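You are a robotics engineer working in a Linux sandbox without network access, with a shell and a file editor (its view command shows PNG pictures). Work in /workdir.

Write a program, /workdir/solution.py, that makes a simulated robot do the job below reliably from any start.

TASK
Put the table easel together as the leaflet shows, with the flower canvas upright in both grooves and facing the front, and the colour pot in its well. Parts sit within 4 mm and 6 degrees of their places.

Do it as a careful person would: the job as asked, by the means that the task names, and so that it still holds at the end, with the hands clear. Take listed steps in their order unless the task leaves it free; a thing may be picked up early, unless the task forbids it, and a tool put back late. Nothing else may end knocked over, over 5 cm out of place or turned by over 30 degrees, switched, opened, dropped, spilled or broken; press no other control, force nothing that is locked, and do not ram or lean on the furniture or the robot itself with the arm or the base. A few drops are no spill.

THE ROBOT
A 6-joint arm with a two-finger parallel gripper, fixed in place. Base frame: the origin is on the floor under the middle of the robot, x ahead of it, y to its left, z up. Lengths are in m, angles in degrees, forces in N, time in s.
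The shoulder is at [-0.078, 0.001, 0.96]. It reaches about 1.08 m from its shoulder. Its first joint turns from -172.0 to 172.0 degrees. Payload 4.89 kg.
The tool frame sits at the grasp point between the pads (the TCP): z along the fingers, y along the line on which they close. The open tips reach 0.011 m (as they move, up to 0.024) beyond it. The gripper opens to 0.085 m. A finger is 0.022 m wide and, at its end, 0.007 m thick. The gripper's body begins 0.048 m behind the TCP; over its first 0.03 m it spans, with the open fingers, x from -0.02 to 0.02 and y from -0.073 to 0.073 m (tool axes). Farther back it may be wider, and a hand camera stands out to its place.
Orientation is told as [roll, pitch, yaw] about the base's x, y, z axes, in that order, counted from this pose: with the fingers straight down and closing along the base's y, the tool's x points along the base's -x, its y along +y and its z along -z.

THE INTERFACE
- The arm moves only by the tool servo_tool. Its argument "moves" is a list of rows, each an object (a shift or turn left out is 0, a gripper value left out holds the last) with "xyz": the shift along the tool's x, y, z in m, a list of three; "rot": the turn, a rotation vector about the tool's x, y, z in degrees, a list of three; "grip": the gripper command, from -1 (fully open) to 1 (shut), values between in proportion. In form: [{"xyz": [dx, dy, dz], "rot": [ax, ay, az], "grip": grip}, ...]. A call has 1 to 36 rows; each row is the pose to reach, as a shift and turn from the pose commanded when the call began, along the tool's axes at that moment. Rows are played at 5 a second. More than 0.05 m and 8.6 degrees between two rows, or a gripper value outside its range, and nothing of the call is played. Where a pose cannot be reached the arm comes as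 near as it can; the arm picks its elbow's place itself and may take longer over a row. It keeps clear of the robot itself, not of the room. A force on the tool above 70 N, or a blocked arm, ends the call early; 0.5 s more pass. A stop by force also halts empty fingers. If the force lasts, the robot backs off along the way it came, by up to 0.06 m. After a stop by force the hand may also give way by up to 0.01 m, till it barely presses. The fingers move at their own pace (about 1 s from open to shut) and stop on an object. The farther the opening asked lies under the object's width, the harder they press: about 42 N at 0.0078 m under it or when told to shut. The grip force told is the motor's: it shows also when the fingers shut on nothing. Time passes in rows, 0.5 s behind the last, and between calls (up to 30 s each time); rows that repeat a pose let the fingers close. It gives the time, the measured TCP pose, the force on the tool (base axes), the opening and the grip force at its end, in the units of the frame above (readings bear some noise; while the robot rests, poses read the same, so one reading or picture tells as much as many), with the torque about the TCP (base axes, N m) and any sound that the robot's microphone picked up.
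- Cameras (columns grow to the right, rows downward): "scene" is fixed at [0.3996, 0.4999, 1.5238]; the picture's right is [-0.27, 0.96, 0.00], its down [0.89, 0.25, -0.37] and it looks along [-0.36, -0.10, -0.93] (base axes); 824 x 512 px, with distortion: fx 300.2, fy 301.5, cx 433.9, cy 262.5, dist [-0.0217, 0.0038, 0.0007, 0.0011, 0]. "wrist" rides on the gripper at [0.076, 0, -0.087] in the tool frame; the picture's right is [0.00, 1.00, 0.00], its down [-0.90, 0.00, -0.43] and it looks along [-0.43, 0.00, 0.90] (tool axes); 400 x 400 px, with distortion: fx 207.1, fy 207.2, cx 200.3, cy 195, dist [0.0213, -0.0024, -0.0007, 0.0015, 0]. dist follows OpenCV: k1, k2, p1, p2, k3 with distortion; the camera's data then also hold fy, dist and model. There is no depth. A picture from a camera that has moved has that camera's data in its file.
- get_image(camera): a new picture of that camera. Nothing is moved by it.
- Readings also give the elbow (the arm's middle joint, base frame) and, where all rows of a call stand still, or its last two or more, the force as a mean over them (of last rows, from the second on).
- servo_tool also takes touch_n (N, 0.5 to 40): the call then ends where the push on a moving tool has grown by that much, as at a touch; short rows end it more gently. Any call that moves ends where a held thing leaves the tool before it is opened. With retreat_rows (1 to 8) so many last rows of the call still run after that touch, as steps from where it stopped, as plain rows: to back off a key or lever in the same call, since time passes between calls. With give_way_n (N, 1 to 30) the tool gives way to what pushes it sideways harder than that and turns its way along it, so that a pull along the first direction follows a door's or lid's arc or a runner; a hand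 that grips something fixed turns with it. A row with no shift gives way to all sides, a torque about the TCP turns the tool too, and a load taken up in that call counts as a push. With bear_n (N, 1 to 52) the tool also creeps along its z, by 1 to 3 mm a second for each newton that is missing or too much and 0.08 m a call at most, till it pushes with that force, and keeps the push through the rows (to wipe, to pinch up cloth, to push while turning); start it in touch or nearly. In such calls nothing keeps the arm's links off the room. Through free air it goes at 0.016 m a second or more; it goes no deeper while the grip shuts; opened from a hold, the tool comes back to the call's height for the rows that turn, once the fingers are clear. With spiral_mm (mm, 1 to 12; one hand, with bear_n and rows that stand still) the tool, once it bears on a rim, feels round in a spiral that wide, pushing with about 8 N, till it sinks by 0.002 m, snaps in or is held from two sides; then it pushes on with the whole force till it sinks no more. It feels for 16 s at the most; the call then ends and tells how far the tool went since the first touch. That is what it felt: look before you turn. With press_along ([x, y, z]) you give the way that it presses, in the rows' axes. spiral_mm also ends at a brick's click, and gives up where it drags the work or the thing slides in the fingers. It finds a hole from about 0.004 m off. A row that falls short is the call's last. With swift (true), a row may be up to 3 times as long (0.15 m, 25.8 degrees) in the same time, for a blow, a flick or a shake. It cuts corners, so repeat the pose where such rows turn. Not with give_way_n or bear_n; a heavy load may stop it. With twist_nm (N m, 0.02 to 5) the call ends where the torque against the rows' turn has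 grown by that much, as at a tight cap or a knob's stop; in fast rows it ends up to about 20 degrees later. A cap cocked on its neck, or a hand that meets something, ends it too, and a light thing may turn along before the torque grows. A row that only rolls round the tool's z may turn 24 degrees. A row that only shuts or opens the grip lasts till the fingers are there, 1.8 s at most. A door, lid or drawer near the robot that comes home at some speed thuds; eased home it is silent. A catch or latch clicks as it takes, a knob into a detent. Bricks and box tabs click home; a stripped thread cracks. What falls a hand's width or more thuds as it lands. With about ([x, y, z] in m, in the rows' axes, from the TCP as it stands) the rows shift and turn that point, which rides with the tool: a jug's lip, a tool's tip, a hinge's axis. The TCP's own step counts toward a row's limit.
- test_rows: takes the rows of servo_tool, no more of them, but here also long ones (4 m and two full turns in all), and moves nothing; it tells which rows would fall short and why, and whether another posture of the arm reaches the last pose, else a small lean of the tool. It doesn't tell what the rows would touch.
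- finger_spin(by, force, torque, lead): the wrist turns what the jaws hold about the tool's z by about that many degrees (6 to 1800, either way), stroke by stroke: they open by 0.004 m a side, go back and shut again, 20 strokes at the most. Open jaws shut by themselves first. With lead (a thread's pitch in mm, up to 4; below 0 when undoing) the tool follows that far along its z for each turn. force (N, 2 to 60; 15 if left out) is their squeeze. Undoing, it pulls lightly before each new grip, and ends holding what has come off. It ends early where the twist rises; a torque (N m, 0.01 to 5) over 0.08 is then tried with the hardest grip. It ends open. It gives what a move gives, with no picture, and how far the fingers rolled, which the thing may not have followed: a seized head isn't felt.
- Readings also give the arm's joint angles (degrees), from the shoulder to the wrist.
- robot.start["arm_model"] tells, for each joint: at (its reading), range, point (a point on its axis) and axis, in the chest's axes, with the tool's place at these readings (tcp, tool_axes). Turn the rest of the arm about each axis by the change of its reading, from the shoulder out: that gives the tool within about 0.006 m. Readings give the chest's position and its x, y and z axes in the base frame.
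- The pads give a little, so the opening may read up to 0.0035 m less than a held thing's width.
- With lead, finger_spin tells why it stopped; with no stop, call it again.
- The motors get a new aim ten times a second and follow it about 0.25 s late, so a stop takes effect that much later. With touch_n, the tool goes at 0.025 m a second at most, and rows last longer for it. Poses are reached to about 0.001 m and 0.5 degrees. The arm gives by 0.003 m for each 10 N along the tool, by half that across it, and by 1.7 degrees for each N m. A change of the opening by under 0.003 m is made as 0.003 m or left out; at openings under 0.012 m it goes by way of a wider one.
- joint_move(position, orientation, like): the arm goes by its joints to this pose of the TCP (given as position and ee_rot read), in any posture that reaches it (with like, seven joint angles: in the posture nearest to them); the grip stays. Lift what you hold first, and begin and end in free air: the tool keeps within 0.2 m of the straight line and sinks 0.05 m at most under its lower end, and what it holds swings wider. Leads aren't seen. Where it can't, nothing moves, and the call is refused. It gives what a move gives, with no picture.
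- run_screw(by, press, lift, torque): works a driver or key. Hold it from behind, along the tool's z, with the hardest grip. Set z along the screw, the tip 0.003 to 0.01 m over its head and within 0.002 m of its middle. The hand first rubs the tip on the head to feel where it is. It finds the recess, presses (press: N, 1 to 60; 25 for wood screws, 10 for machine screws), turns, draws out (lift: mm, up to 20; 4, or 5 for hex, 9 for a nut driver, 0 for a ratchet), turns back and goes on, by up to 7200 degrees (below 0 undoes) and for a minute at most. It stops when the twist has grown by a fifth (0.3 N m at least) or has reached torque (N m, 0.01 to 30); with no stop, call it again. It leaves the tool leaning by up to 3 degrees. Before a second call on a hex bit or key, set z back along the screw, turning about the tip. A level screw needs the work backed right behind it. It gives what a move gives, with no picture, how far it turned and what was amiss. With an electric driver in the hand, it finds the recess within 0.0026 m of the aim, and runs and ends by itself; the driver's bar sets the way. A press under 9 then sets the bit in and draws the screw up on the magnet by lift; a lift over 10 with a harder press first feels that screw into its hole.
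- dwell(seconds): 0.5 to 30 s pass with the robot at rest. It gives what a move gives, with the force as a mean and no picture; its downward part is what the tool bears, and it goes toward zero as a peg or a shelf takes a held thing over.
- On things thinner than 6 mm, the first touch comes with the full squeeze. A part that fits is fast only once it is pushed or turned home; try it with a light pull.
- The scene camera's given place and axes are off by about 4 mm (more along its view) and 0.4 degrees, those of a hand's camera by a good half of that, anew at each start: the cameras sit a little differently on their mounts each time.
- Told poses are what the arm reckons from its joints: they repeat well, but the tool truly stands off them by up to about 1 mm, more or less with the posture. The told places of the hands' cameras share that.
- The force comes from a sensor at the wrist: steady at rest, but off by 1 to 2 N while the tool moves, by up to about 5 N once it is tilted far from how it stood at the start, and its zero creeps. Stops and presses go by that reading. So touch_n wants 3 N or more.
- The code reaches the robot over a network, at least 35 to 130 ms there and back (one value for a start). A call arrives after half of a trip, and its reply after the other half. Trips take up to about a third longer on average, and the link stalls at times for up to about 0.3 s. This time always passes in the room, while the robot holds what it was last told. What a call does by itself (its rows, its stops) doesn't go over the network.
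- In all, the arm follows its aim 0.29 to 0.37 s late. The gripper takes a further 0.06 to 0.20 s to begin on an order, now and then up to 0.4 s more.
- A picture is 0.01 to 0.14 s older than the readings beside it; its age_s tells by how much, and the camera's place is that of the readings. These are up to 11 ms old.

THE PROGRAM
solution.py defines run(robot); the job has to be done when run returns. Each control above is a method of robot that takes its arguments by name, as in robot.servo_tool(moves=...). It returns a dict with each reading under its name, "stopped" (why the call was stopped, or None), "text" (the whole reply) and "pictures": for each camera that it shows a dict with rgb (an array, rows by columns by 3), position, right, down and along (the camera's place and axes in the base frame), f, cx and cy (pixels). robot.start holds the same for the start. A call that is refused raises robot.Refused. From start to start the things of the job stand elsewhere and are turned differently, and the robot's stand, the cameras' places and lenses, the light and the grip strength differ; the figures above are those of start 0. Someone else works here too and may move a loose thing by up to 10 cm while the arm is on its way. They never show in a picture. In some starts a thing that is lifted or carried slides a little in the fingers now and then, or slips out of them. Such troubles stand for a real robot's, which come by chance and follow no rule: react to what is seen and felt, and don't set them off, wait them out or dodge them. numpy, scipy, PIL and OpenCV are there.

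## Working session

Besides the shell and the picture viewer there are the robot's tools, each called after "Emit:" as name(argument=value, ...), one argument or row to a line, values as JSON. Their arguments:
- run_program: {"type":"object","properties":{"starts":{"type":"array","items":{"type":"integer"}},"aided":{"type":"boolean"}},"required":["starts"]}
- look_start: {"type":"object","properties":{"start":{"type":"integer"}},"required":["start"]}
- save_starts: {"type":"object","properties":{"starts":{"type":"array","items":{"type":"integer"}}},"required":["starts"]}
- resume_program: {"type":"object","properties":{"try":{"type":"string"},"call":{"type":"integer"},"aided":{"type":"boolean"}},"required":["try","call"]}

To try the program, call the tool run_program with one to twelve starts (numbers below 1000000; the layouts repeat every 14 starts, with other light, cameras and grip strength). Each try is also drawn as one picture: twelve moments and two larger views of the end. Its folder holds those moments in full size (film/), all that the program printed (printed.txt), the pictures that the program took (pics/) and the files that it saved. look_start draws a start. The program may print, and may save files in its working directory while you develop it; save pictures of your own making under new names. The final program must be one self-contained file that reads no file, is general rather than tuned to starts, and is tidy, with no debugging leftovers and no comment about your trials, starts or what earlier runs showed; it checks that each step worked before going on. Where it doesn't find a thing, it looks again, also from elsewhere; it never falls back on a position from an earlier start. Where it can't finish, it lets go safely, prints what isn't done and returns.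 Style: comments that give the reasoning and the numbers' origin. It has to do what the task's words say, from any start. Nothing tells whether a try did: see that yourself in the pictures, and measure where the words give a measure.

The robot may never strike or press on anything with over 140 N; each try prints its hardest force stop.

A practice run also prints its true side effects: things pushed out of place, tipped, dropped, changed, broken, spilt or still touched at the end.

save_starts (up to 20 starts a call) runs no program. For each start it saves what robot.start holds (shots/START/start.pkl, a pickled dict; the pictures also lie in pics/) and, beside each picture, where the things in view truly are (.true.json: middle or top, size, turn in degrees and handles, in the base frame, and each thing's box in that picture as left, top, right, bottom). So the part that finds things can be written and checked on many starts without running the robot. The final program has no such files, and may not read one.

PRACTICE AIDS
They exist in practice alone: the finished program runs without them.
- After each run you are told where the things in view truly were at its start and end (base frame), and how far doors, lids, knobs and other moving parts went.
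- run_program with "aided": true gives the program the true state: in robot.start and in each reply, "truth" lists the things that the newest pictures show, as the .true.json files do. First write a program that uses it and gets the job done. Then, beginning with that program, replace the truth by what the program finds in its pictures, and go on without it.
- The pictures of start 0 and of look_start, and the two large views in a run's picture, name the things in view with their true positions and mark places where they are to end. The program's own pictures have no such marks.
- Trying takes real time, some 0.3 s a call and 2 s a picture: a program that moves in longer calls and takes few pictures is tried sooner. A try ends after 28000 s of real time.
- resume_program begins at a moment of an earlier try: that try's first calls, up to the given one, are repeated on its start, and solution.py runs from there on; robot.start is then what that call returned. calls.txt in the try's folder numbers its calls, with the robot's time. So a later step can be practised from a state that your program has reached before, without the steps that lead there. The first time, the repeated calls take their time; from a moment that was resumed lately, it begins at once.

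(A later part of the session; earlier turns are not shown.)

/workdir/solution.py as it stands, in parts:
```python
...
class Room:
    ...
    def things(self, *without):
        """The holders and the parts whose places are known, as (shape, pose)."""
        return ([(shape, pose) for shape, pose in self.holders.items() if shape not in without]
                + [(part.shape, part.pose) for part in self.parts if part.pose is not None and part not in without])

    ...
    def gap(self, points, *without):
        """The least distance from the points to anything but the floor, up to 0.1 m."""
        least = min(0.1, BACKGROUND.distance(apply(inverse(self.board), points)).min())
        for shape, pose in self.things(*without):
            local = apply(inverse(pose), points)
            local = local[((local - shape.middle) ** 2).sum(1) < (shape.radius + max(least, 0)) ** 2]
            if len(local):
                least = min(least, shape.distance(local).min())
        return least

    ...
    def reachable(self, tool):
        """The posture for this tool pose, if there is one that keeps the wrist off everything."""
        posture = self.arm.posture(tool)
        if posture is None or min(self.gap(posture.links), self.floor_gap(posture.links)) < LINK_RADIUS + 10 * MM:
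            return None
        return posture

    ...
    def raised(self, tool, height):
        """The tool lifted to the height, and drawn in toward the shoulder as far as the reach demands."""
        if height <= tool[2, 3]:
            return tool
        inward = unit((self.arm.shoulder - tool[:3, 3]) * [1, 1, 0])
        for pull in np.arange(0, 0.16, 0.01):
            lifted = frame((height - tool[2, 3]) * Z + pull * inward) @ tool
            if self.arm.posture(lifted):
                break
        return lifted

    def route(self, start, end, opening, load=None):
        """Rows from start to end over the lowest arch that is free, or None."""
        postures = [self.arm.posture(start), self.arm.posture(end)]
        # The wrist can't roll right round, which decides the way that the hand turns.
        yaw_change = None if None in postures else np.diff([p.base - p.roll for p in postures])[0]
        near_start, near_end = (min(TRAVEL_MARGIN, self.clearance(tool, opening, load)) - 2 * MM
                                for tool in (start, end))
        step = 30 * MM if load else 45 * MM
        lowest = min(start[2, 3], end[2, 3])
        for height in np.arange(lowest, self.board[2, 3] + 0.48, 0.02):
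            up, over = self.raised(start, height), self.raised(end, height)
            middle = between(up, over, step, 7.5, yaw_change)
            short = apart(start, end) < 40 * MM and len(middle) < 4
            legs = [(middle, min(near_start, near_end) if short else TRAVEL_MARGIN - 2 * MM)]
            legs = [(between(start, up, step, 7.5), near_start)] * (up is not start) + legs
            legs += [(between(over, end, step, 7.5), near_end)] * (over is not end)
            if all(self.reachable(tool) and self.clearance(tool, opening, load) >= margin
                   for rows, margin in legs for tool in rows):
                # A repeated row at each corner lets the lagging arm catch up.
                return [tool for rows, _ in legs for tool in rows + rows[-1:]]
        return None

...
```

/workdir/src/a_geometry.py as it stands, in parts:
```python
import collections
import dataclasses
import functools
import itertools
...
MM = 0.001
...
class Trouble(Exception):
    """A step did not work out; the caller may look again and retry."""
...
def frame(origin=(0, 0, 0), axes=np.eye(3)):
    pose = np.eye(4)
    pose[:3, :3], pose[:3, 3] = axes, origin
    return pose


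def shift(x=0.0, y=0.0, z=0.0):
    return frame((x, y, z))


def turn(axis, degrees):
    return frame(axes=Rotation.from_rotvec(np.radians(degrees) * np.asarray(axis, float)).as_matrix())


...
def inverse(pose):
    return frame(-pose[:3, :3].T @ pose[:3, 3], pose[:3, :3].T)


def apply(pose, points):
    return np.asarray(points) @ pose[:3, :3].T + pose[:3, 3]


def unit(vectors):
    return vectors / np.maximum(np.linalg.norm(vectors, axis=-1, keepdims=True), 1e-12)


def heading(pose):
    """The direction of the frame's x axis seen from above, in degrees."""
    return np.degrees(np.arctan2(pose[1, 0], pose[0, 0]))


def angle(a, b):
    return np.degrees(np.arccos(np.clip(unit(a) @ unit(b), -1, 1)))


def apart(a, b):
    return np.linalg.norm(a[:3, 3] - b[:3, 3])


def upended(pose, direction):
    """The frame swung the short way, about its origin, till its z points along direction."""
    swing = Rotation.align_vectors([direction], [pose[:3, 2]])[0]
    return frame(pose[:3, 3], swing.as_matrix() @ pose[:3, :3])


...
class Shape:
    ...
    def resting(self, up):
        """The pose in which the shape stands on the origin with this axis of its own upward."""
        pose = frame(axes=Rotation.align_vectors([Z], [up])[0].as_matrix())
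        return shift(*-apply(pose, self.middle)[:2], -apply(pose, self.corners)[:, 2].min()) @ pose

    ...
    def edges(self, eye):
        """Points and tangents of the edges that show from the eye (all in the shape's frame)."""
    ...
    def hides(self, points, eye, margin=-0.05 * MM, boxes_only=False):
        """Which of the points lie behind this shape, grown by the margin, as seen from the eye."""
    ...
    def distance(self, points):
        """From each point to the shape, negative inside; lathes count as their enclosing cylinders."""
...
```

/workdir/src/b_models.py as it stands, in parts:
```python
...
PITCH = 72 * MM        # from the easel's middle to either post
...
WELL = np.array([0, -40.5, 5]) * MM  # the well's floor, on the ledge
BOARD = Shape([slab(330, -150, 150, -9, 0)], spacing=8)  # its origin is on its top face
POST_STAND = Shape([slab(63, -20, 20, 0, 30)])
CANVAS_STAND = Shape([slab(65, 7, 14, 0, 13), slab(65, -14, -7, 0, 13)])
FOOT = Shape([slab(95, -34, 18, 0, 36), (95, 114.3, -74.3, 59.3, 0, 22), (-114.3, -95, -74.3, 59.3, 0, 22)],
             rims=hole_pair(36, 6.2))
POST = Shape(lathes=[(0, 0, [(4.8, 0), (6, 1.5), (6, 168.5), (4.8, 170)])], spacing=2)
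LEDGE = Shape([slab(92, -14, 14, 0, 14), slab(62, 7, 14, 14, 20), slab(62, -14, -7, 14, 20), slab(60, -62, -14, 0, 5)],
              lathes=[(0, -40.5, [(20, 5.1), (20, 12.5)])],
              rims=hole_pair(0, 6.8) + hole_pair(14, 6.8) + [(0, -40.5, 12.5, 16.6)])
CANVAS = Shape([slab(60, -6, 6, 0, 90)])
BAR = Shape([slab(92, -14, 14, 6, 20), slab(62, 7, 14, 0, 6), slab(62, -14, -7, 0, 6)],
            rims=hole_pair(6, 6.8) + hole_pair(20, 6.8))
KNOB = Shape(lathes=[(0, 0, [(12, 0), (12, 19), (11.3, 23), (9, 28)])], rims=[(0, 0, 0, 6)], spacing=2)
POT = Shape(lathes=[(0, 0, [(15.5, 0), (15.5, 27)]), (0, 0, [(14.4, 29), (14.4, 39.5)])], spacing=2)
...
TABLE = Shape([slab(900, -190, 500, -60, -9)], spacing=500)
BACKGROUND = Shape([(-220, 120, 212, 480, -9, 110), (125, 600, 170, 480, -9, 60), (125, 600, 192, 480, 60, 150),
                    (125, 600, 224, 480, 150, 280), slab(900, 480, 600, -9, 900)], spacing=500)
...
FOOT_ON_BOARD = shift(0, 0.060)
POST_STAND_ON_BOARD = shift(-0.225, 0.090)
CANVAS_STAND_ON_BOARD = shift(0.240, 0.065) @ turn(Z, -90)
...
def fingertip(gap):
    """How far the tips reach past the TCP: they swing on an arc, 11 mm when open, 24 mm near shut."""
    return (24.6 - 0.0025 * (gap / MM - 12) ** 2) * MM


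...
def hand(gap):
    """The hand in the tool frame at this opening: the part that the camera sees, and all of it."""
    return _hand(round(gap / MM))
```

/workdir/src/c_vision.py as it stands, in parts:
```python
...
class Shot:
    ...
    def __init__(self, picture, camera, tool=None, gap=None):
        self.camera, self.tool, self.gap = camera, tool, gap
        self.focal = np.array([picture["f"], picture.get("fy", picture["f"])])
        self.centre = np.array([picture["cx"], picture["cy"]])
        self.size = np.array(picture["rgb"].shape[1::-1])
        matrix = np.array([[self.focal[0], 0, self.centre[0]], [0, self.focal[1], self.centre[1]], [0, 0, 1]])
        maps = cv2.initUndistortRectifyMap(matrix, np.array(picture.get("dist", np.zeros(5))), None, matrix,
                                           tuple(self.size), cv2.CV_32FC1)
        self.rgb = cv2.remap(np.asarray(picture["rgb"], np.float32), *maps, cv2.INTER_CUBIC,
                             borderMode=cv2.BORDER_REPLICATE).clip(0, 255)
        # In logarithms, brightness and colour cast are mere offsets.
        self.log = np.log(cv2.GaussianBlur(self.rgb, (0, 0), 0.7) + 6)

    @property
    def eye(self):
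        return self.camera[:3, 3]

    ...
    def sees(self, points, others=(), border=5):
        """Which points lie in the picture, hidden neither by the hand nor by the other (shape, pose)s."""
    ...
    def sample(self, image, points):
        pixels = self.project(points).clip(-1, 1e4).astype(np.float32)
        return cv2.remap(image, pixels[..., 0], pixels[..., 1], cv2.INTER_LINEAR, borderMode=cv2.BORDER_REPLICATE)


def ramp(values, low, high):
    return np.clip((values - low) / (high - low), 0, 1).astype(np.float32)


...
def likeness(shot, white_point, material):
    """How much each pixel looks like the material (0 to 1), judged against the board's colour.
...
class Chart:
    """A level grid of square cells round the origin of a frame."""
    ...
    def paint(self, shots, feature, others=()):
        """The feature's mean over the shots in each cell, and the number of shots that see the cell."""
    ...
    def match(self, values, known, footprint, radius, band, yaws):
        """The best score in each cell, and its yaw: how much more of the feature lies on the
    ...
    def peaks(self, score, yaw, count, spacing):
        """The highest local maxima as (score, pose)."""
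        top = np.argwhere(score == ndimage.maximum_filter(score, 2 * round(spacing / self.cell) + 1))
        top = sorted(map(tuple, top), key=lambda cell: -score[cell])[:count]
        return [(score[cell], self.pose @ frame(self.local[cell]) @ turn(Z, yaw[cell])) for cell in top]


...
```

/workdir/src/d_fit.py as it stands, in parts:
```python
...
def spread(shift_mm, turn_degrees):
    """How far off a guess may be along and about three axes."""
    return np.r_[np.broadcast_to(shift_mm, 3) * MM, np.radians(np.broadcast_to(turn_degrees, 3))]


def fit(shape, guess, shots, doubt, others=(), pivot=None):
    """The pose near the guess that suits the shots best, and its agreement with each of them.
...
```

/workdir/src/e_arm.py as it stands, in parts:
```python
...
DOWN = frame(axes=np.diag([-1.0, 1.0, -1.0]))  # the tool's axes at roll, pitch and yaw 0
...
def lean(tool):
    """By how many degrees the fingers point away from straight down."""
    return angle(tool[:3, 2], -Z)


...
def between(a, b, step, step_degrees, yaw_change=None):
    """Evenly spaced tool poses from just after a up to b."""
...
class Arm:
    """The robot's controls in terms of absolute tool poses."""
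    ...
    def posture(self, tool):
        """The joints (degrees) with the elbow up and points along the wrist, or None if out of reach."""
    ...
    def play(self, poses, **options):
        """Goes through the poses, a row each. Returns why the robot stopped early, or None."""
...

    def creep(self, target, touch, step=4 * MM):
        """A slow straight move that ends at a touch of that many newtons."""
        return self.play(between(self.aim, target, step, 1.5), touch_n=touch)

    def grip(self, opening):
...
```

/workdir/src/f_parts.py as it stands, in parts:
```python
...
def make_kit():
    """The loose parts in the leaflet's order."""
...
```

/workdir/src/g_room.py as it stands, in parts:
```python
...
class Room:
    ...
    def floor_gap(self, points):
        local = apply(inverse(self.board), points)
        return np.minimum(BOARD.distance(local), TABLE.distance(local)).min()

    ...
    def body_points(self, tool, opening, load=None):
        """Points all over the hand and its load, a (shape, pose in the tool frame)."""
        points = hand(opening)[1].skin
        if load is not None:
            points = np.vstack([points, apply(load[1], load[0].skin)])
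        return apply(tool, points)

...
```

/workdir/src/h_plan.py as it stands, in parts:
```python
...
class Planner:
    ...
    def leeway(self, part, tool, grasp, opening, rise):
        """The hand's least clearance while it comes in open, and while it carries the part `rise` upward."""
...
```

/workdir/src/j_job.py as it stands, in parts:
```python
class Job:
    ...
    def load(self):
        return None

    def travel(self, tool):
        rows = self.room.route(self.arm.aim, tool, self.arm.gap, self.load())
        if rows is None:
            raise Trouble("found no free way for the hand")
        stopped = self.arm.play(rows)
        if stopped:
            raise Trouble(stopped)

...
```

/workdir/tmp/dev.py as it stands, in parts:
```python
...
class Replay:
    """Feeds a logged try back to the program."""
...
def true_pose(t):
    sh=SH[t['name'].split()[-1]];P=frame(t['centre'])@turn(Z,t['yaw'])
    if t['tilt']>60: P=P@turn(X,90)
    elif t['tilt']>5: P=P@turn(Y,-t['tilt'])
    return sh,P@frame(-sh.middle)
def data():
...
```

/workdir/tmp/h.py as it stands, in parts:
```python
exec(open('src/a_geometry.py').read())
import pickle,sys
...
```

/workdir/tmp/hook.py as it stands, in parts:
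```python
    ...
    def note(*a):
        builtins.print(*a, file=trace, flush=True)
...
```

View /workdir/tmp/a.png

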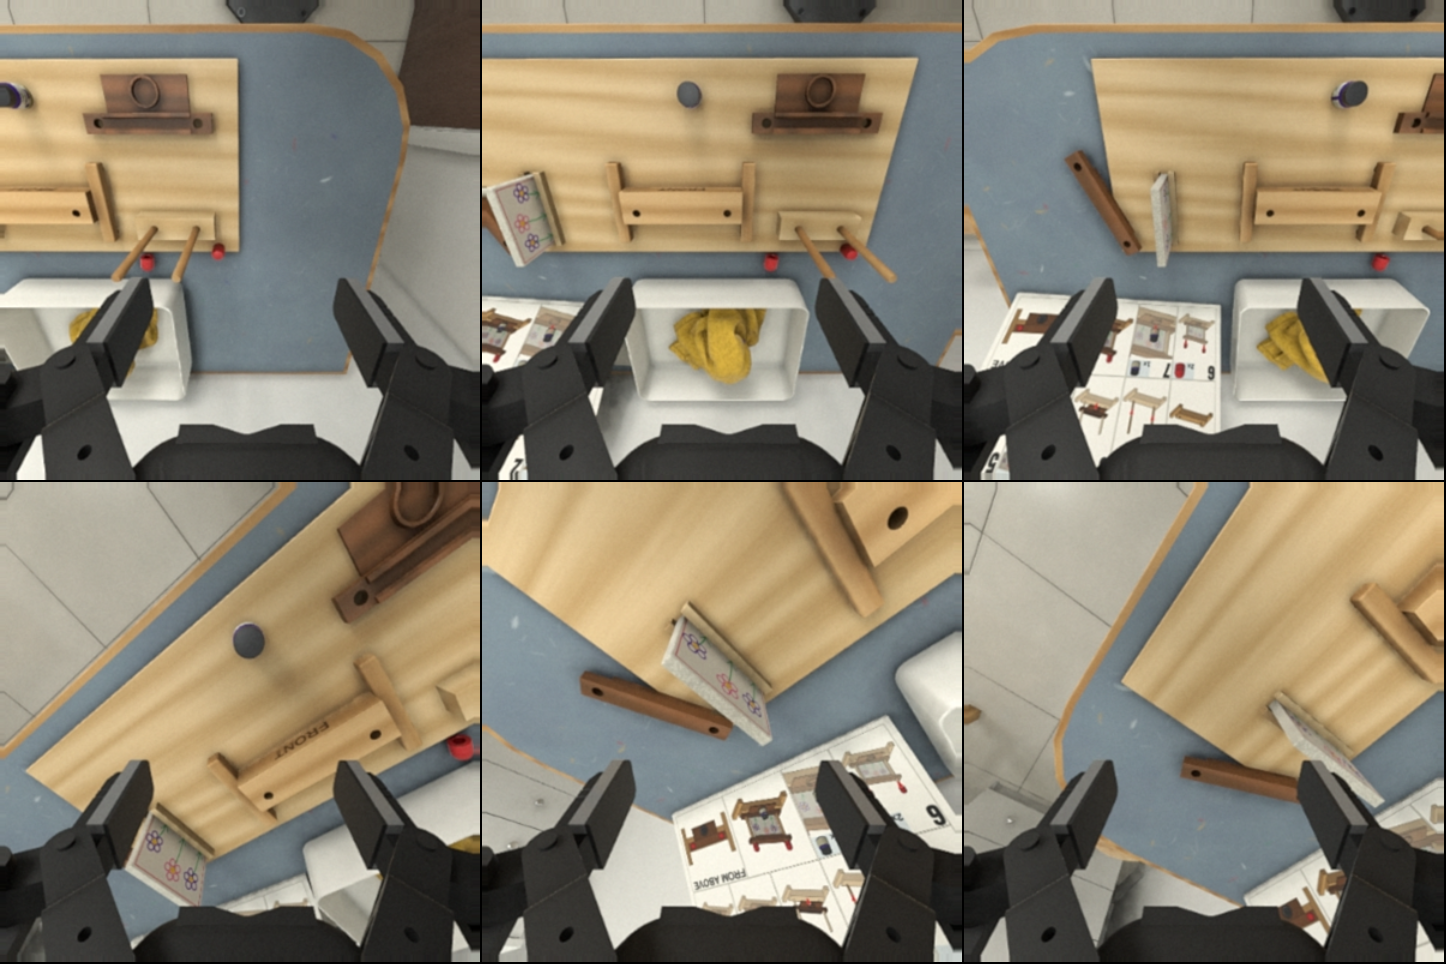

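```bash
cd /workdir && cat > tmp/t11.py <<'E'
exec(open('tmp/dev.py').read())
D=data()
run='011_start16';S,T,B=D[run]
arm=Arm(Replay(run));print(arm.shoulder,arm.upper,arm.fore,arm.sideways,arm.wrist,arm.hand_length,arm.limits)
room=Room(arm);room.board=B;foot=B@FOOT_ON_BOARD;room.holders={FOOT:foot,POST_STAND:B@POST_STAND_ON_BOARD,CANVAS_STAND:B@CANVAS_STAND_ON_BOARD}
room.parts=make_kit();pl=Planner(room)
p=room.parts[4];t=[t for t in T if 'bar' in t['name']][0]
guess=frame(t['centre'])@turn(Z,t['yaw'])@frame(-p.shape.middle)
p.pose,ag=fit(BAR,guess,S[12:14],spread((3,3,3),(6,6,3)));print(p.pose,ag,angle(p.pose[:3,2],Z))
for g in p.grasps:
    if g.cost>1.5: continue
    for sp in (0,180):
        tool=p.pose@turn(Z,sp)@g.tool;po=arm.posture(tool)
        if lean(tool)<35: print(round(g.cost,1),tool[:3,3],round(lean(tool)),round(tool[2,1],2),po and np.round(po[:3]),po and round(pl.leeway(p,tool,g,g.width+.012,.04)*1000,1),round(room.floor_gap(room.body_points(tool,g.width+.012))*1000,1))
E
python3 tmp/t11.py | head -70
```

```text
[0.06 0.   0.96] 0.4250088831274589 0.3919530317541248 0.1339675 0.09997210000000005 0.24199254 [[-170.  170.]
 [ -95.  112.]
 [   0.    0.]
 [   2.  164.]
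 [ -66.  273.]
 [-170.  170.]
 [-175.  175.]]
[[-0.424 -0.889  0.174  0.785]
 [ 0.902 -0.431 -0.004  0.644]
 [ 0.079  0.155  0.985  0.744]
 [ 0.     0.     0.     1.   ]] [0.9586690433138862, 0.9686132604772458] 10.03345970966485
0.0 [0.786 0.65  0.769] 27 -0.16 None None -1.3
0.0 [0.791 0.64  0.77 ] 21 0.16 None None -0.5
0.0 [0.788 0.647 0.771] 14 -0.16 None None 0.8
0.0 [0.79  0.643 0.771] 10 0.16 None None 1.8
0.0 [0.79  0.643 0.771] 10 -0.16 None None 1.8
0.0 [0.788 0.647 0.771] 14 0.16 None None 0.8
0.0 [0.791 0.64  0.77 ] 21 -0.16 None None -0.5
0.0 [0.786 0.65  0.769] 27 0.16 None None -1.3
0.7 [0.795 0.632 0.768] 27 -0.16 None None -2.3
0.7 [0.783 0.658 0.772] 21 0.16 None None 1.0
0.7 [0.796 0.629 0.769] 14 -0.16 None None -0.7
0.7 [0.781 0.662 0.772] 10 0.16 None None 3.4
0.7 [0.798 0.625 0.769] 10 -0.16 None None 1.4
0.7 [0.78  0.665 0.772] 14 0.16 None None 2.4
0.7 [0.8   0.622 0.768] 21 -0.16 None None -0.9
0.7 [0.778 0.668 0.771] 27 0.16 None None 0.3
0.7 [0.778 0.668 0.771] 27 -0.16 None None 0.3
0.7 [0.8   0.622 0.768] 21 0.16 None None -0.9
0.7 [0.78  0.665 0.772] 14 -0.16 None None 2.4
0.7 [0.798 0.625 0.769] 10 0.16 None None 1.4
0.7 [0.781 0.662 0.772] 10 -0.16 None None 3.4
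0.7 [0.796 0.629 0.769] 14 0.16 None None -0.7
0.7 [0.783 0.658 0.772] 21 -0.16 None None 1.0
0.7 [0.795 0.632 0.768] 27 0.16 None None -2.3
0.8 [0.786 0.652 0.772] 27 -0.16 None None 1.4
0.8 [0.792 0.639 0.773] 21 0.16 None None 2.3
0.8 [0.788 0.648 0.774] 14 -0.16 None None 3.7
0.8 [0.79  0.643 0.774] 10 0.16 None None 4.8
0.8 [0.79  0.643 0.774] 10 -0.16 None None 4.8
0.8 [0.788 0.648 0.774] 14 0.16 None None 3.7
0.8 [0.792 0.639 0.773] 21 -0.16 None None 2.3
0.8 [0.786 0.652 0.772] 27 0.16 None None 1.4
1.4 [0.803 0.614 0.766] 27 -0.16 None None -2.8
1.4 [0.774 0.676 0.773] 21 0.16 None None 2.6
1.4 [0.805 0.611 0.768] 14 -0.16 None None -0.8
1.4 [0.773 0.68  0.774] 10 0.16 None None 5.0
1.4 [0.807 0.607 0.768] 10 -0.16 None None 0.3
1.4 [0.771 0.683 0.774] 14 0.16 None None 4.0
1.4 [0.808 0.604 0.767] 21 -0.16 None None -2.1
1.4 [0.769 0.686 0.773] 27 0.16 None None 1.9
1.4 [0.769 0.686 0.773] 27 -0.16 None None 1.9
1.4 [0.808 0.604 0.767] 21 0.16 None None -2.1
1.4 [0.771 0.683 0.774] 14 -0.16 None None 4.0
1.4 [0.807 0.607 0.768] 10 0.16 None None 0.3
1.4 [0.773 0.68  0.774] 10 -0.16 None None 5.0
1.4 [0.805 0.611 0.768] 14 0.16 None None -0.8
1.4 [0.774 0.676 0.773] 21 -0.16 None None 2.6
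1.4 [0.803 0.614 0.766] 27 0.16 None None -2.8
1.5 [0.795 0.634 0.771] 27 -0.16 None None -0.2
1.5 [0.784 0.657 0.774] 21 0.16 None None 3.8
1.5 [0.797 0.63  0.772] 14 -0.16 None None 2.2
1.5 [0.782 0.662 0.775] 10 0.16 None None 6.4
1.5 [0.799 0.625 0.772] 10 -0.16 None None 4.3
1.5 [0.78  0.666 0.775] 14 0.16 None None 5.3
1.5 [0.801 0.621 0.771] 21 -0.16 None None 1.8
1.5 [0.778 0.67  0.774] 27 0.16 None None 3.0
1.5 [0.778 0.67  0.774] 27 -0.16 None None 3.0
1.5 [0.801 0.621 0.771] 21 0.16 None None 1.8
1.5 [0.78  0.666 0.775] 14 -0.16 None None 5.3
```

```bash
cd /workdir && python3 - <<'E'
import re
def sub(path,old,new):
    s=open(path).read(); assert s.count(old)==1,(path,old,s.count(old)); open(path,'w').write(s.replace(old,new))
sub('src/a_geometry.py','import collections\n','import collections\nimport contextlib\n')
sub('src/e_arm.py','''    def creep(self, target, touch, step=4 * MM):
        """A slow straight move that ends at a touch of that many newtons."""
        return self.play(between(self.aim, target, step, 1.5), touch_n=touch)
''','''    def creep(self, target, touch, step=4 * MM):
        """A slow straight move that ends at a touch of that many newtons."""
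        return self.play(between(self.aim, target, step, 1.5), touch_n=touch)
''')
E
cat > src/f_parts.py <<'E'


# ----------------------------------------------------------------------------
# The loose parts: how each is held and where it goes
# ----------------------------------------------------------------------------

Grasp = collections.namedtuple("Grasp", "cost tool width skew")  # tool: the tool's pose in the part's frame


def pinches(width, spots, tilts, depths, flips=(0,), skews=(0,), closing=0, cost=0):
    """Grasps from the part's top that close along its y axis, turned by `closing` about its z.

    The hand tilts about the closing line, and its tips reach a depth (mm) past a spot (mm).
    A skewed hand leans across the closing line too: it reaches farther, but holds the part by its edges.
    The first spot, depth and flip are the best ones.
    """
    return [Grasp(cost + 0.7 * ((i + 1) // 2) + 0.8 * j + 0.3 * k + abs(skew) / 5,
                  frame(np.array(spot) * MM) @ turn(Z, closing) @ turn(X, skew) @ turn(Y, tilt) @ turn(Z, flip)
                  @ DOWN @ shift(z=depth * MM - fingertip(width * MM)), width * MM, skew)
            for (i, spot), (j, depth), (k, flip), tilt, skew
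            in itertools.product(enumerate(spots), enumerate(depths), enumerate(flips), tilts, skews)]


@dataclasses.dataclass(eq=False)
class Part:
    name: str
    shape: Shape
    material: str
    rests: list      # which of its axes may point up while it lies loose
    spins: int       # how many turns about its z look alike; 24 stands for a round part
    grasps: list
    seat: np.ndarray  # its place on the finished easel, in the foot's frame
    entry: float     # how far above the seat it first meets its holes, groove or well
    side: int = 0    # -1 or 1 for the left or the right post and its knob
    pose: np.ndarray = None  # as last seen; None while it is lost or in the hand
    seated: bool = False


def make_kit():
    """The loose parts in the leaflet's order."""
    leans, any_tilt, skews = range(-45, 46, 15), range(-120, 121, 15), (0, 14, -14, 26, -26)

    def post(side):
        return Part("post", POST, "beech", [X], 24, pinches(12, [(0, 0, 148)], any_tilt, (16, 8, 3, -2, -5)),
                    shift(side * PITCH, 0, 6 * MM), 30 * MM, side)

    def knob(side):
        spots = [(0, 0, 10), (5, 0, 10), (-5, 0, 10)]
        return Part("knob", KNOB, "red", [Z, X], 24, pinches(24, spots, any_tilt, (6, 3, 0)),
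                    shift(side * PITCH, 0, 162 * MM), 14 * MM, side)

    def along(height):
        return [(x, 0, height) for x in (0, 20, -20, 40, -40)]

    # The ledge goes on pinched by its well: held by its rails, the camera would come down on a post.
    by_well = pinches(40, [(0, -40.5, 9)], [0], [3], (0, 180), closing=-90)
    by_rails = pinches(28, along(14)[1:], leans, (6, 3), (0, 180), skews, cost=3)
    ledge = Part("ledge", LEDGE, "walnut", [Z], 1, by_well + by_rails, shift(z=36 * MM), 140 * MM)
    canvas = Part("canvas", CANVAS, "canvas", [Z], 1, pinches(12, along(74), leans, (14, 6), (0, 180)),
                  shift(z=50 * MM), 6 * MM)
    bar = Part("clamp bar", BAR, "walnut", [Z], 2, pinches(28, along(12), leans, (9, 6, 3), skews=skews),
               shift(z=134 * MM), 36 * MM)
    pot = Part("colour pot", POT, "pot", [Z, X], 24, pinches(31, [(0, 0, 20)], any_tilt, (6, 3, 0)),
               ledge.seat @ frame(WELL), 7.5 * MM)
    return [post(1), post(-1), ledge, canvas, bar, knob(1), knob(-1), pot]
E
cat > src/g_room.py <<'E'


# ----------------------------------------------------------------------------
# What stands where, and how the hand gets round it
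# ----------------------------------------------------------------------------

TRAVEL_MARGIN = 18 * MM  # kept free round the hand and its load on the way, as the arm rounds corners
FLOOR_MARGIN = 1.5 * MM  # fingertips may come this near to the board or the table
LINK_RADIUS = 55 * MM    # the wrist's housings and the forearm


class Room:
    def __init__(self, arm):
        self.arm = arm
        self.board = None
        self.holders = {}  # shape: pose, for the foot and the two stands
        self.parts = make_kit()
        self.load = None   # what the hand carries: (shape, pose in the tool frame)

    def part(self, shape, side=0):
        return next(part for part in self.parts if part.shape is shape and part.side == side)

    def place(self, part):
        """Where the part belongs on the finished easel."""
        return self.holders[FOOT] @ part.seat

    @contextlib.contextmanager
    def built_up_to(self, part):
        """The room as it will be when this part's turn has come."""
        earlier = {other: other.pose for other in self.parts[:self.parts.index(part)] if not other.seated}
        for other in earlier:
            other.pose = self.place(other)
        try:
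            yield
        finally:
            for other, pose in earlier.items():
                other.pose = pose

    def things(self, *without):
        """The holders and the parts whose places are known, as (shape, pose)."""
        return ([(shape, pose) for shape, pose in self.holders.items() if shape not in without]
                + [(part.shape, part.pose) for part in self.parts if part.pose is not None and part not in without])

    def floor_gap(self, points):
        local = apply(inverse(self.board), points)
        return np.minimum(BOARD.distance(local), TABLE.distance(local)).min()

    def gap(self, points, *without):
        """The least distance from the points to anything but the floor, up to 0.1 m."""
        least = min(0.1, BACKGROUND.distance(apply(inverse(self.board), points)).min())
        for shape, pose in self.things(*without):
            local = apply(inverse(pose), points)
            local = local[((local - shape.middle) ** 2).sum(1) < (shape.radius + max(least, 0)) ** 2]
            if len(local):
                least = min(least, shape.distance(local).min())
        return least

    def in_sight(self, eye, points, *without):
        """The share of the points that nothing hides from the eye."""
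        hidden = [shape.hides(apply(inverse(pose), points), apply(inverse(pose), eye), -0.7 * MM)
                  for shape, pose in self.things(*without)]
        return 1 - np.any(hidden, axis=0).mean()

    def reachable(self, tool):
        """The posture for this tool pose, if there is one that keeps the wrist off everything."""
        posture = self.arm.posture(tool)
        if posture is None or min(self.gap(posture.links), self.floor_gap(posture.links)) < LINK_RADIUS + 10 * MM:
            return None
        return posture

    def clearance(self, tool):
        """How near the hand, opened and loaded as it is now, would come to anything."""
        points = hand(self.arm.gap)[1].skin
        if self.load is not None:
            points = np.vstack([points, apply(self.load[1], self.load[0].skin)])
        points = apply(tool, points)
        return min(self.gap(points), self.floor_gap(points))

    def raised(self, tool, height):
        """The tool lifted to the height, and drawn in toward the shoulder as far as the reach demands."""
        if height <= tool[2, 3]:
            return tool
        inward = unit((self.arm.shoulder - tool[:3, 3]) * [1, 1, 0])
        for pull in np.arange(0, 0.16, 0.01):
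            lifted = frame((height - tool[2, 3]) * Z + pull * inward) @ tool
            if self.arm.posture(lifted):
                break
        return lifted

    def route(self, start, end):
        """Rows from start to end over the lowest arch that is free, or None."""
        postures = [self.arm.posture(start), self.arm.posture(end)]
        # The wrist can't roll right round, which decides the way that the hand turns.
        yaw_change = None if None in postures else np.diff([p.base - p.roll for p in postures])[0]
        near_start, near_end = (min(TRAVEL_MARGIN, self.clearance(tool)) - 2 * MM for tool in (start, end))
        step = 30 * MM if self.load else 45 * MM
        lowest = min(start[2, 3], end[2, 3])
        for height in np.arange(lowest, self.board[2, 3] + 0.48, 0.02):
            up, over = self.raised(start, height), self.raised(end, height)
            middle = between(up, over, step, 7.5, yaw_change)
            short = apart(start, end) < 40 * MM and len(middle) < 4
            legs = [(middle, min(near_start, near_end) if short else TRAVEL_MARGIN - 2 * MM)]
            legs = [(between(start, up, step, 7.5), near_start)] * (up is not start) + legs
            legs += [(between(over, end, step, 7.5), near_end)] * (over is not end)
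            if all(self.reachable(tool) and self.clearance(tool) >= margin for rows, margin in legs for tool in rows):
                # A repeated row at each corner lets the lagging arm catch up.
                return [tool for rows, _ in legs for tool in rows + rows[-1:]]
        return None

    def travel(self, tool):
        rows = self.route(self.arm.aim, tool)
        if rows is None:
            raise Trouble("found no free way for the hand")
        stopped = self.arm.play(rows)
        if stopped:
            raise Trouble(stopped)

    def viewpoints(self, target, distance, yaw, slant):
        """Free tool poses that show the target just beyond the fingertips, those most like the wish first.

        The yaw is the bearing of the view.
        """
        # The part of the picture that the fingers leave free lies 13 degrees off the tool's axis.
        spot = self.arm.mount[:3, 3] + turn(Y, -13)[:3, 2] * distance
        changes = itertools.product(range(-180, 180, 15), (-15, 0, 15, 30, 45), (0, 0.05, 0.1))
        for swing, tilt, back in sorted(changes, key=lambda c: abs(c[0]) / 3 + abs(c[1] - slant) + 400 * c[2]):
            tool = frame(target) @ turn(Z, yaw + swing) @ turn(Y, -tilt) @ DOWN @ frame(-spot - back * Z)
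            if self.reachable(tool) and self.clearance(tool) > TRAVEL_MARGIN + 10 * MM:
                yield tool
E
cat > src/h_find.py <<'E'


# ----------------------------------------------------------------------------
# Finding parts in pictures
# ----------------------------------------------------------------------------

Sighting = collections.namedtuple("Sighting", "score pose")
CONVINCING = 0.4  # for the share of the edges that show, times the share of the outline with the right colour


class Finder:
    def __init__(self, room, white_point):
        self.room, self.white_point = room, white_point

    def colour(self, part, shot):
        if part.material not in shot.masks:
            shot.masks[part.material] = likeness(shot, self.white_point, part.material)
        return shot.masks[part.material]

    def showing(self, part, pose, shots, share=0.4):
        """Those shots in which the part would show at this pose."""
        points, others = apply(pose, part.shape.core), self.room.things(part)
        return [shot for shot in shots if shot.sees(points, others).mean() > share]

    def judge(self, part, guess, shots, doubt, pivot=None):
        """Fits the part near the guess, and scores how well its edges and its colour agree."""
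        shots, others = self.showing(part, guess, shots), self.room.things(part)
        if not shots:
            return Sighting(0.0, guess)
        pose, agreement = fit(part.shape, guess, shots, doubt, others, pivot)
        points = apply(pose, part.shape.core)
        fills = [shot.sample(self.colour(part, shot), points[None])[0][seen].mean() if seen.any() else 0
                 for shot in shots for seen in [shot.sees(points, others)]]
        note("judge", part.name, np.array(agreement) * 100, np.array(fills) * 100, err(part.shape, pose))
        return Sighting(np.mean(agreement) * min(fills), pose)

    def lay(self, part, rough):
        """The part at rest on the board or the table, near this rough pose, and how far off that may be."""
        shape, board = part.shape, self.room.board
        axis, middle = rough[:3, 2], apply(rough, shape.middle)
        pose = frame(middle, upended(rough, Z if axis[2] > 0.7 else axis * [1, 1, 0])[:3, :3]) @ frame(-shape.middle)
        pose = shift(z=board[2, 3] - apply(pose, shape.corners)[:, 2].min()) @ pose
        share = (BOARD.distance(apply(inverse(board) @ pose, shape.core) * [1, 1, 0] - 4 * MM * Z) < 0).mean()
        if 0 < share < 0.7:
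            return shift(z=-3 * MM) @ pose, spread((5, 5, 3), (4, 4, 6))  # astride the board's edge
        tilt = 1.2 if shape is POST else 0.3  # the posts are loose in their stand
        return shift(z=0 if share else BOARD.boxes[0, 2, 0]) @ pose, spread((5, 5, 0.7), (tilt, tilt, 6))

    def confirm(self, part, rough, shots):
        guess, doubt = self.lay(part, rough)
        return self.judge(part, guess, shots, doubt)

    def homes(self, part):
        """The places where the part stands upright in its stand."""
        if part.shape is POST:
            return [self.room.holders[POST_STAND] @ shift(side * 35 * MM) for side in (1, -1)]
        return [self.room.holders[CANVAS_STAND]] if part.shape is CANVAS else []

    def search(self, part, shots, centre, half_x, half_y):
        """The convincing sightings of the part in this stretch of the table, however it rests; the best first."""
        board, others = self.room.board, self.room.things(part)
        found = [self.confirm(part, home, shots) for home in self.homes(part)]
        for up in () if any(sighting.score > CONVINCING for sighting in found) else part.rests:
            rest = part.shape.resting(up)
            height = apply(rest, part.shape.corners)[:, 2].max()
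            level = max(height / 2, height - 15 * MM)
            chart = Chart(frame(centre * [1, 1, 0] + (board[2, 3] + level - 3 * MM) * Z, board[:3, :3]),
                          half_x, half_y, 2.5 * MM)
            values, count = chart.paint(shots, lambda shot: self.colour(part, shot), others)
            local = apply(inverse(board), chart.points)
            known = (count > 0) & (BACKGROUND.distance(local) > -10 * MM) & (local[..., 1] > TABLE.boxes[0, 1, 0])

            def footprint(points):
                return np.any([part.shape.distance(apply(inverse(rest), points + z * Z)) < 0
                               for z in np.linspace(2 * MM, height - 2 * MM, 3)], axis=0)

            upright = abs(up @ Z) > 0.9
            yaws = [0] if upright and part.spins > 2 else range(0, 360, 6 if part.shape.radius > 0.05 else 30)
            score, yaw = chart.match(values, known, footprint, part.shape.radius, 10 * MM, yaws)
            for value, place in chart.peaks(score, yaw, 2, 0.02):
                for flip in ((0,) if upright else (0, 180)) if value > 0.2 else ():
                    found.append(self.confirm(part, place @ turn(Z, flip) @ rest, shots))
        return sorted((s for s in found if s.score > CONVINCING), key=lambda sighting: -sighting.score)

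    def painted(self, pose, shots):
        """The share of the canvas's front that is brightly coloured, were it at this pose; None if unseen."""
        face = Chart(pose @ shift(0, -6 * MM, 45 * MM) @ turn(X, 90), 50 * MM, 35 * MM, 2 * MM)
        shares = []
        for shot in shots:
            seen = shot.sees(face.points, self.room.things(self.room.part(CANVAS)))
            if seen.mean() > 0.4 and angle(shot.eye - face.pose[:3, 3], face.pose[:3, 2]) < 72:
                colours = shot.sample(shot.log, face.points)[seen]
                tints = colours - colours.mean(1, keepdims=True)
                shares.append((np.linalg.norm(tints - np.median(tints, axis=0), axis=1) > 0.1).mean())
        return max(shares, default=None)
E
cat > src/h_plan.py <<'E'


# ----------------------------------------------------------------------------
# Choosing grasps
# ----------------------------------------------------------------------------

MAX_LEAN = 50        # degrees; further over, the hand's body comes too near the table
STANDOFF = 55 * MM   # the fingers come in and leave along their own axis for this far

Hold = collections.namedtuple("Hold", "cost grasp tool opening")
Transfer = collections.namedtuple("Transfer", "cost take put")


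class Planner:
    def __init__(self, room):
        self.room = room

    def leeway(self, part, tool, grasp, opening, rise):
        """The hand's least clearance while it comes in open, and while it carries the part `rise` upward."""
        room, least = self.room, np.inf
        stations = [(tool @ shift(z=-back), opening) for back in np.linspace(0, STANDOFF, 4)]
        stations += [(shift(z=up) @ tool, grasp.width) for up in np.linspace(0, rise, 2 + int(rise / 0.03))]
        for station, width in stations:
            points = apply(station, hand(width)[1].skin)
            if room.floor_gap(points) < FLOOR_MARGIN or not room.reachable(station):
                return 0.0
            least = min(least, room.gap(points, part))
            if least < 1 * MM:
                break
        return least

    def hold(self, part, grasp, pose, rise, spare, limit=np.inf):
        """The best way to have the hand in this grasp with the part at this pose, or None.

        `spare` lists by how much the fingers might open beyond the part's width, the most first.
        """
        options = []
        for spin in np.arange(part.spins) * 360 / part.spins:
            tool = pose @ turn(Z, spin) @ grasp.tool
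            posture = lean(tool) < MAX_LEAN and abs(tool[2, 1]) < 0.45 and self.room.arm.posture(tool)
            if posture:
                # Upright is best, with the tips level, the wrist's roll near its middle and the elbow well bent.
                cost = ((lean(tool) / 25) ** 2 + 8 * abs(tool[2, 1]) + (posture.roll / 150) ** 2
                        + 2 * ramp(posture.elbow, 35, 14))
                options += [(cost + 0.7 * k, tool, grasp.width + extra) for k, extra in enumerate(spare)]
        best = None
        for cost, tool, opening in sorted(options, key=lambda option: option[0]):
            if cost >= limit:
                break
            leeway = self.leeway(part, tool, grasp, opening, rise)
            cost += 5 * ramp(leeway, 7 * MM, 1 * MM)
            if leeway >= 1 * MM and cost < limit:
                best, limit = Hold(cost, grasp, tool, opening), cost
        return best

    def take(self, part, grasp, pose, limit=np.inf):
        return self.hold(part, grasp, pose, 40 * MM, (26 * MM, 12 * MM), limit)

    def put(self, part, grasp, pose, rise, limit=np.inf):
        return self.hold(part, grasp, pose, rise + 15 * MM, (14 * MM, 8 * MM), limit)

    def transfer(self, part, start, goal, rise, grasps, limit=np.inf):
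        """The best of the grasps for taking the part from the start to the goal, or None."""
        best = None

        def least_cost(grasp):
            return grasp.cost + (lean(goal @ grasp.tool) / 25) ** 2

        for grasp in sorted(grasps, key=least_cost):
            take = least_cost(grasp) < limit and self.take(part, grasp, start, limit - least_cost(grasp))
            put = take and self.put(part, grasp, goal, rise, limit - grasp.cost - take.cost)
            if put:
                limit = grasp.cost + take.cost + put.cost
                best = Transfer(limit, take, put)
        return best

    def direct(self, part, start, limit=np.inf):
        """The best way from the start straight to the part's seat, once its turn has come."""
        with self.room.built_up_to(part):
            return self.transfer(part, start, self.room.place(part), part.entry,
                                 [grasp for grasp in part.grasps if not grasp.skew], limit)

    def free_places(self, part):
        """For each free spot in the board's front half, the part's possible resting poses there."""
        room, middle = self.room, apply(part.pose, part.shape.middle)
        spots = [room.board @ shift(x, y) for x in np.arange(-0.25, 0.26, 0.05) for y in (-0.05, -0.09, -0.01)]
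        # Best is a short way off, toward the robot.
        wish = 0.8 * middle + 0.2 * room.arm.shoulder
        for spot in sorted(spots, key=lambda spot: np.hypot(*(spot[:3, 3] - wish)[:2])):
            poses = [spot @ turn(Z, yaw) @ part.shape.resting(up) for up in part.rests
                     for yaw in ([0] if up is Z and part.spins > 2 else range(0, 360, 30))]
            yield [pose for pose in poses if room.gap(apply(pose, part.shape.skin), part) > 25 * MM
                   and (np.abs(apply(inverse(room.board) @ pose, part.shape.corners)[:, :2]) < (0.32, 0.14)).all()]

    def stopover(self, part):
        """A transfer to a place from which a second grasp gets the part to its seat, or None."""
        firsts = [grasp for grasp in part.grasps if self.take(part, grasp, part.pose)]
        for poses in self.free_places(part) if firsts else ():
            best, limit = None, np.inf
            for pose in poses:
                first = self.transfer(part, part.pose, pose, 0, firsts, limit)
                second = first and self.direct(part, pose, limit - first.cost)
                if second:
                    best, limit = first, first.cost + second.cost
            if best:
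                return best
        return None
E
python3 - <<'E'
def sub(path,old,new):
    s=open(path).read(); assert s.count(old)==1,(path,old,s.count(old)); open(path,'w').write(s.replace(old,new))
sub('/workdir/src/c_vision.py','''(0, 0), 0.7) + 6)
''','''(0, 0), 0.7) + 6)
        self.masks = {}  # material: its likeness in each pixel, once worked out
''')
E
cat > tmp/t9.py <<'E'
exec(open('tmp/dev.py').read())
np.set_printoptions(precision=1)
D=data()
for run,(S,T,B) in D.items():
    room=Room(Arm(Replay(run)));room.board=B;foot=B@FOOT_ON_BOARD;room.holders={FOOT:foot,POST_STAND:B@POST_STAND_ON_BOARD,CANVAS_STAND:B@CANVAS_STAND_ON_BOARD}
    TT=list(T);pl=Planner(room)
    for p in room.parts:
        t=[t for t in TT if t['name'].split()[-1]==p.name.split()[-1]][0];TT.remove(t);p.pose=true_pose(t)[1]
        if t['tilt']>60:
            sg=1 if (p.pose[:3,2]@(t['centre']-B[:3,3]))>0 else -1
            p.pose=frame(t['centre'])@turn(Z,heading(frame(axes=np.c_[sg*p.pose[:3,2],Y,Z]))+180)@frame(axes=KNOB.resting(X)[:3,:3])@frame(-KNOB.middle)
        elif t['tilt']>5: p.pose=fit(p.shape,frame(t['centre'])@turn(Z,t['yaw'])@frame(-p.shape.middle),S[:3]+S[9:],spread((3,3,3),(6,6,3)))[0]
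    line=run[4:]
    def d(tr): return 'c%.1f l%d/%d o%d'%(tr.cost,lean(tr.take.tool),lean(tr.put.tool),(tr.take.opening-tr.take.grasp.width)*1000)+(' skew%d'%tr.take.grasp.skew if tr.take.grasp.skew else '')
    for p in room.parts:
        t0=time.time();tr=pl.direct(p,p.pose)
        line+=' | '+p.name[-4:]+' '
        if not tr:
            so=pl.stopover(p)
            if so: p.pose=so.put.tool@inverse(so.put.grasp.tool);line+='VIA%s %s '%(np.round(apply(inverse(B)@p.pose,p.shape.middle)[:2]*1000),d(so));tr=pl.direct(p,p.pose)
        line+=(d(tr) if tr else 'NONE')+(' %.0fs'%(time.time()-t0) if time.time()-t0>1.5 else '')
        p.pose=room.place(p);p.seated=True
    print(line)
E
python3 tmp/t9.py; python3 - <<'E'
import pickle
log=pickle.load(open('/workdir/runs/011_start16/log.pkl','rb'))
print([r['truth'] for n,k,r in log if n=='get_image'][1])
E
```

```text
start0 | post c0.0 l0/0 o26 | post c0.0 l0/0 o26 | edge c1.3 l0/0 o26 | nvas VIA[100. -90.] c4.2 l29/29 o26 c0.2 l0/0 o26 2s |  bar c0.2 l0/0 o26 | knob c0.8 l0/0 o26 | knob c1.6 l0/0 o26 2s |  pot c1.8 l14/14 o26 2s
start15 | post c0.0 l0/0 o26 | post c0.0 l0/0 o26 | edge c1.5 l0/0 o26 | nvas c0.7 l0/0 o26 |  bar c0.1 l0/0 o26 | knob c0.8 l0/0 o26 | knob c2.4 l14/14 o26 2s |  pot c1.9 l14/14 o26
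start16 | post c0.0 l0/0 o26 | post c0.0 l0/0 o26 | edge c1.3 l0/0 o26 | nvas c1.5 l14/14 o26 |  bar NONE 2s | knob c0.8 l0/0 o26 | knob VIA[-200.  -10.] c2.5 l15/15 o26 c8.1 l44/45 o26 11s |  pot c1.8 l14/14 o26
start17 | post c0.0 l0/0 o26 | post c0.0 l0/0 o26 | edge c1.7 l0/0 o26 | nvas c2.0 l14/14 o26 |  bar c1.1 l0/0 o26 | knob c0.9 l0/0 o26 | knob c0.8 l0/0 o26 |  pot c1.8 l14/14 o26
start18 | post c0.0 l0/0 o26 | post c0.0 l0/0 o26 | edge c1.4 l0/0 o26 | nvas c2.4 l14/14 o26 |  bar c0.2 l0/0 o26 | knob c0.8 l0/0 o26 | knob c0.8 l0/0 o26 |  pot c1.9 l14/14 o26
start47 | post c0.0 l0/0 o26 | post c0.0 l0/0 o26 | edge c1.8 l0/0 o26 | nvas c0.7 l0/0 o26 |  bar c0.3 l0/0 o26 | knob c0.8 l0/0 o26 | knob c0.9 l0/0 o26 |  pot c1.9 l14/14 o26 2s
start20 | post c0.0 l0/0 o26 | post c0.0 l0/0 o26 | edge c1.6 l0/0 o26 | nvas c0.7 l0/0 o26 |  bar c0.1 l0/0 o26 | knob c8.3 l44/45 o26 | knob c0.8 l0/0 o26 |  pot c1.9 l14/14 o26
start21 | post c0.0 l0/0 o26 | post c0.0 l0/0 o26 | edge c1.4 l0/0 o26 | nvas c0.7 l0/0 o26 |  bar c0.1 l0/0 o26 | knob c0.8 l0/0 o26 | knob c1.6 l0/0 o26 2s |  pot c1.9 l14/14 o26
start22 | post c0.0 l0/0 o26 | post c0.0 l0/0 o26 | edge c1.8 l0/0 o26 | nvas c1.4 l14/14 o26 |  bar c0.3 l0/0 o26 | knob c0.9 l0/0 o26 | knob VIA[-200.  -10.] c7.7 l15/15 o26 c8.0 l44/45 o26 15s |  pot c1.9 l14/14 o26
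start23 | post c0.0 l0/0 o26 | post c0.0 l0/0 o26 | edge c1.4 l0/0 o26 | nvas VIA[-100.  -50.] c4.9 l29/29 o26 c0.1 l0/0 o26 2s |  bar c0.1 l0/0 o26 | knob c0.8 l0/0 o26 | knob VIA[-200.  -10.] c5.4 l21/15 o26 c8.1 l44/45 o26 10s |  pot c1.9 l14/14 o26
start24 | post c0.0 l0/0 o26 | post c0.0 l0/0 o26 | edge c1.3 l0/0 o26 | nvas VIA[100. -50.] c4.2 l14/14 o26 c0.1 l0/0 o26 2s |  bar c1.5 l0/0 o26 | knob c0.8 l0/0 o26 | knob c0.8 l0/0 o26 |  pot c1.8 l14/14 o26
start25 | post c0.0 l0/0 o26 | post c0.0 l0/0 o26 | edge c1.4 l0/0 o26 | nvas c2.4 l14/14 o26 |  bar c0.6 l0/0 o26 | knob c0.9 l0/0 o26 | knob c0.9 l0/0 o26 |  pot c1.9 l14/14 o26
start26 | post c0.0 l0/0 o26 | post c0.0 l0/0 o26 | edge c1.4 l0/0 o26 | nvas c1.4 l14/14 o26 |  bar c0.1 l0/0 o26 | knob c1.5 l0/0 o26 2s | knob c3.8 l14/14 o26 3s |  pot c1.8 l14/14 o26
[{'name': 'easel post', 'centre': [0.255, 0.677, 0.834], 'size': [0.012, 0.012, 0.17], 'yaw': 0.0, 'tilt': 0, 'foot_top_z': [0.749, 0.919]}, {'name': 'post knob', 'centre': [0.152, 0.73, 0.763], 'size': [0.024, 0.024, 0.028], 'yaw': 147.0, 'tilt': 0, 'foot_top_z': [0.749, 0.777]}, {'name': 'easel post', 'centre': [0.185, 0.677, 0.834], 'size': [0.012, 0.012, 0.17], 'yaw': 0.0, 'tilt': 0, 'foot_top_z': [0.749, 0.919]}, {'name': 'post knob', 'centre': [0.289, 0.76, 0.752], 'size': [0.024, 0.024, 0.028], 'yaw': 174.0, 'tilt': 90, 'foot_top_z': [0.736, 0.768]}, {'name': 'easel ledge', 'centre': [0.245, 0.493, 0.759], 'size': [0.184, 0.076, 0.02], 'yaw': 0.0, 'tilt': 0, 'foot_top_z': [0.749, 0.769]}, {'name': 'flower canvas', 'centre': [0.685, 0.652, 0.794], 'size': [0.12, 0.012, 0.09], 'yaw': -90.0, 'tilt': 0, 'foot_top_z': [0.749, 0.839]}, {'name': 'clamp bar', 'centre': [0.785, 0.643, 0.757], 'size': [0.184, 0.028, 0.02], 'yaw': 116.0, 'tilt': 11, 'foot_top_z':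 [0.738, 0.777]}, {'name': 'sealed colour pot', 'centre': [0.425, 0.482, 0.769], 'size': [0.031, 0.031, 0.04], 'yaw': -77.0, 'tilt': 0, 'foot_top_z': [0.749, 0.788]}, {'name': 'easel foot', 'centre': [0.445, 0.639, 0.767], 'size': [0.23, 0.135, 0.036], 'yaw': 0.0, 'tilt': 0, 'foot_top_z': [0.749, 0.785]}, {'name': 'easel work board', 'centre': [0.445, 0.587, 0.759], 'size': [0.66, 0.3, 0.039], 'yaw': 0.0, 'tilt': 0, 'foot_top_z': [0.74, 0.779]}]
```

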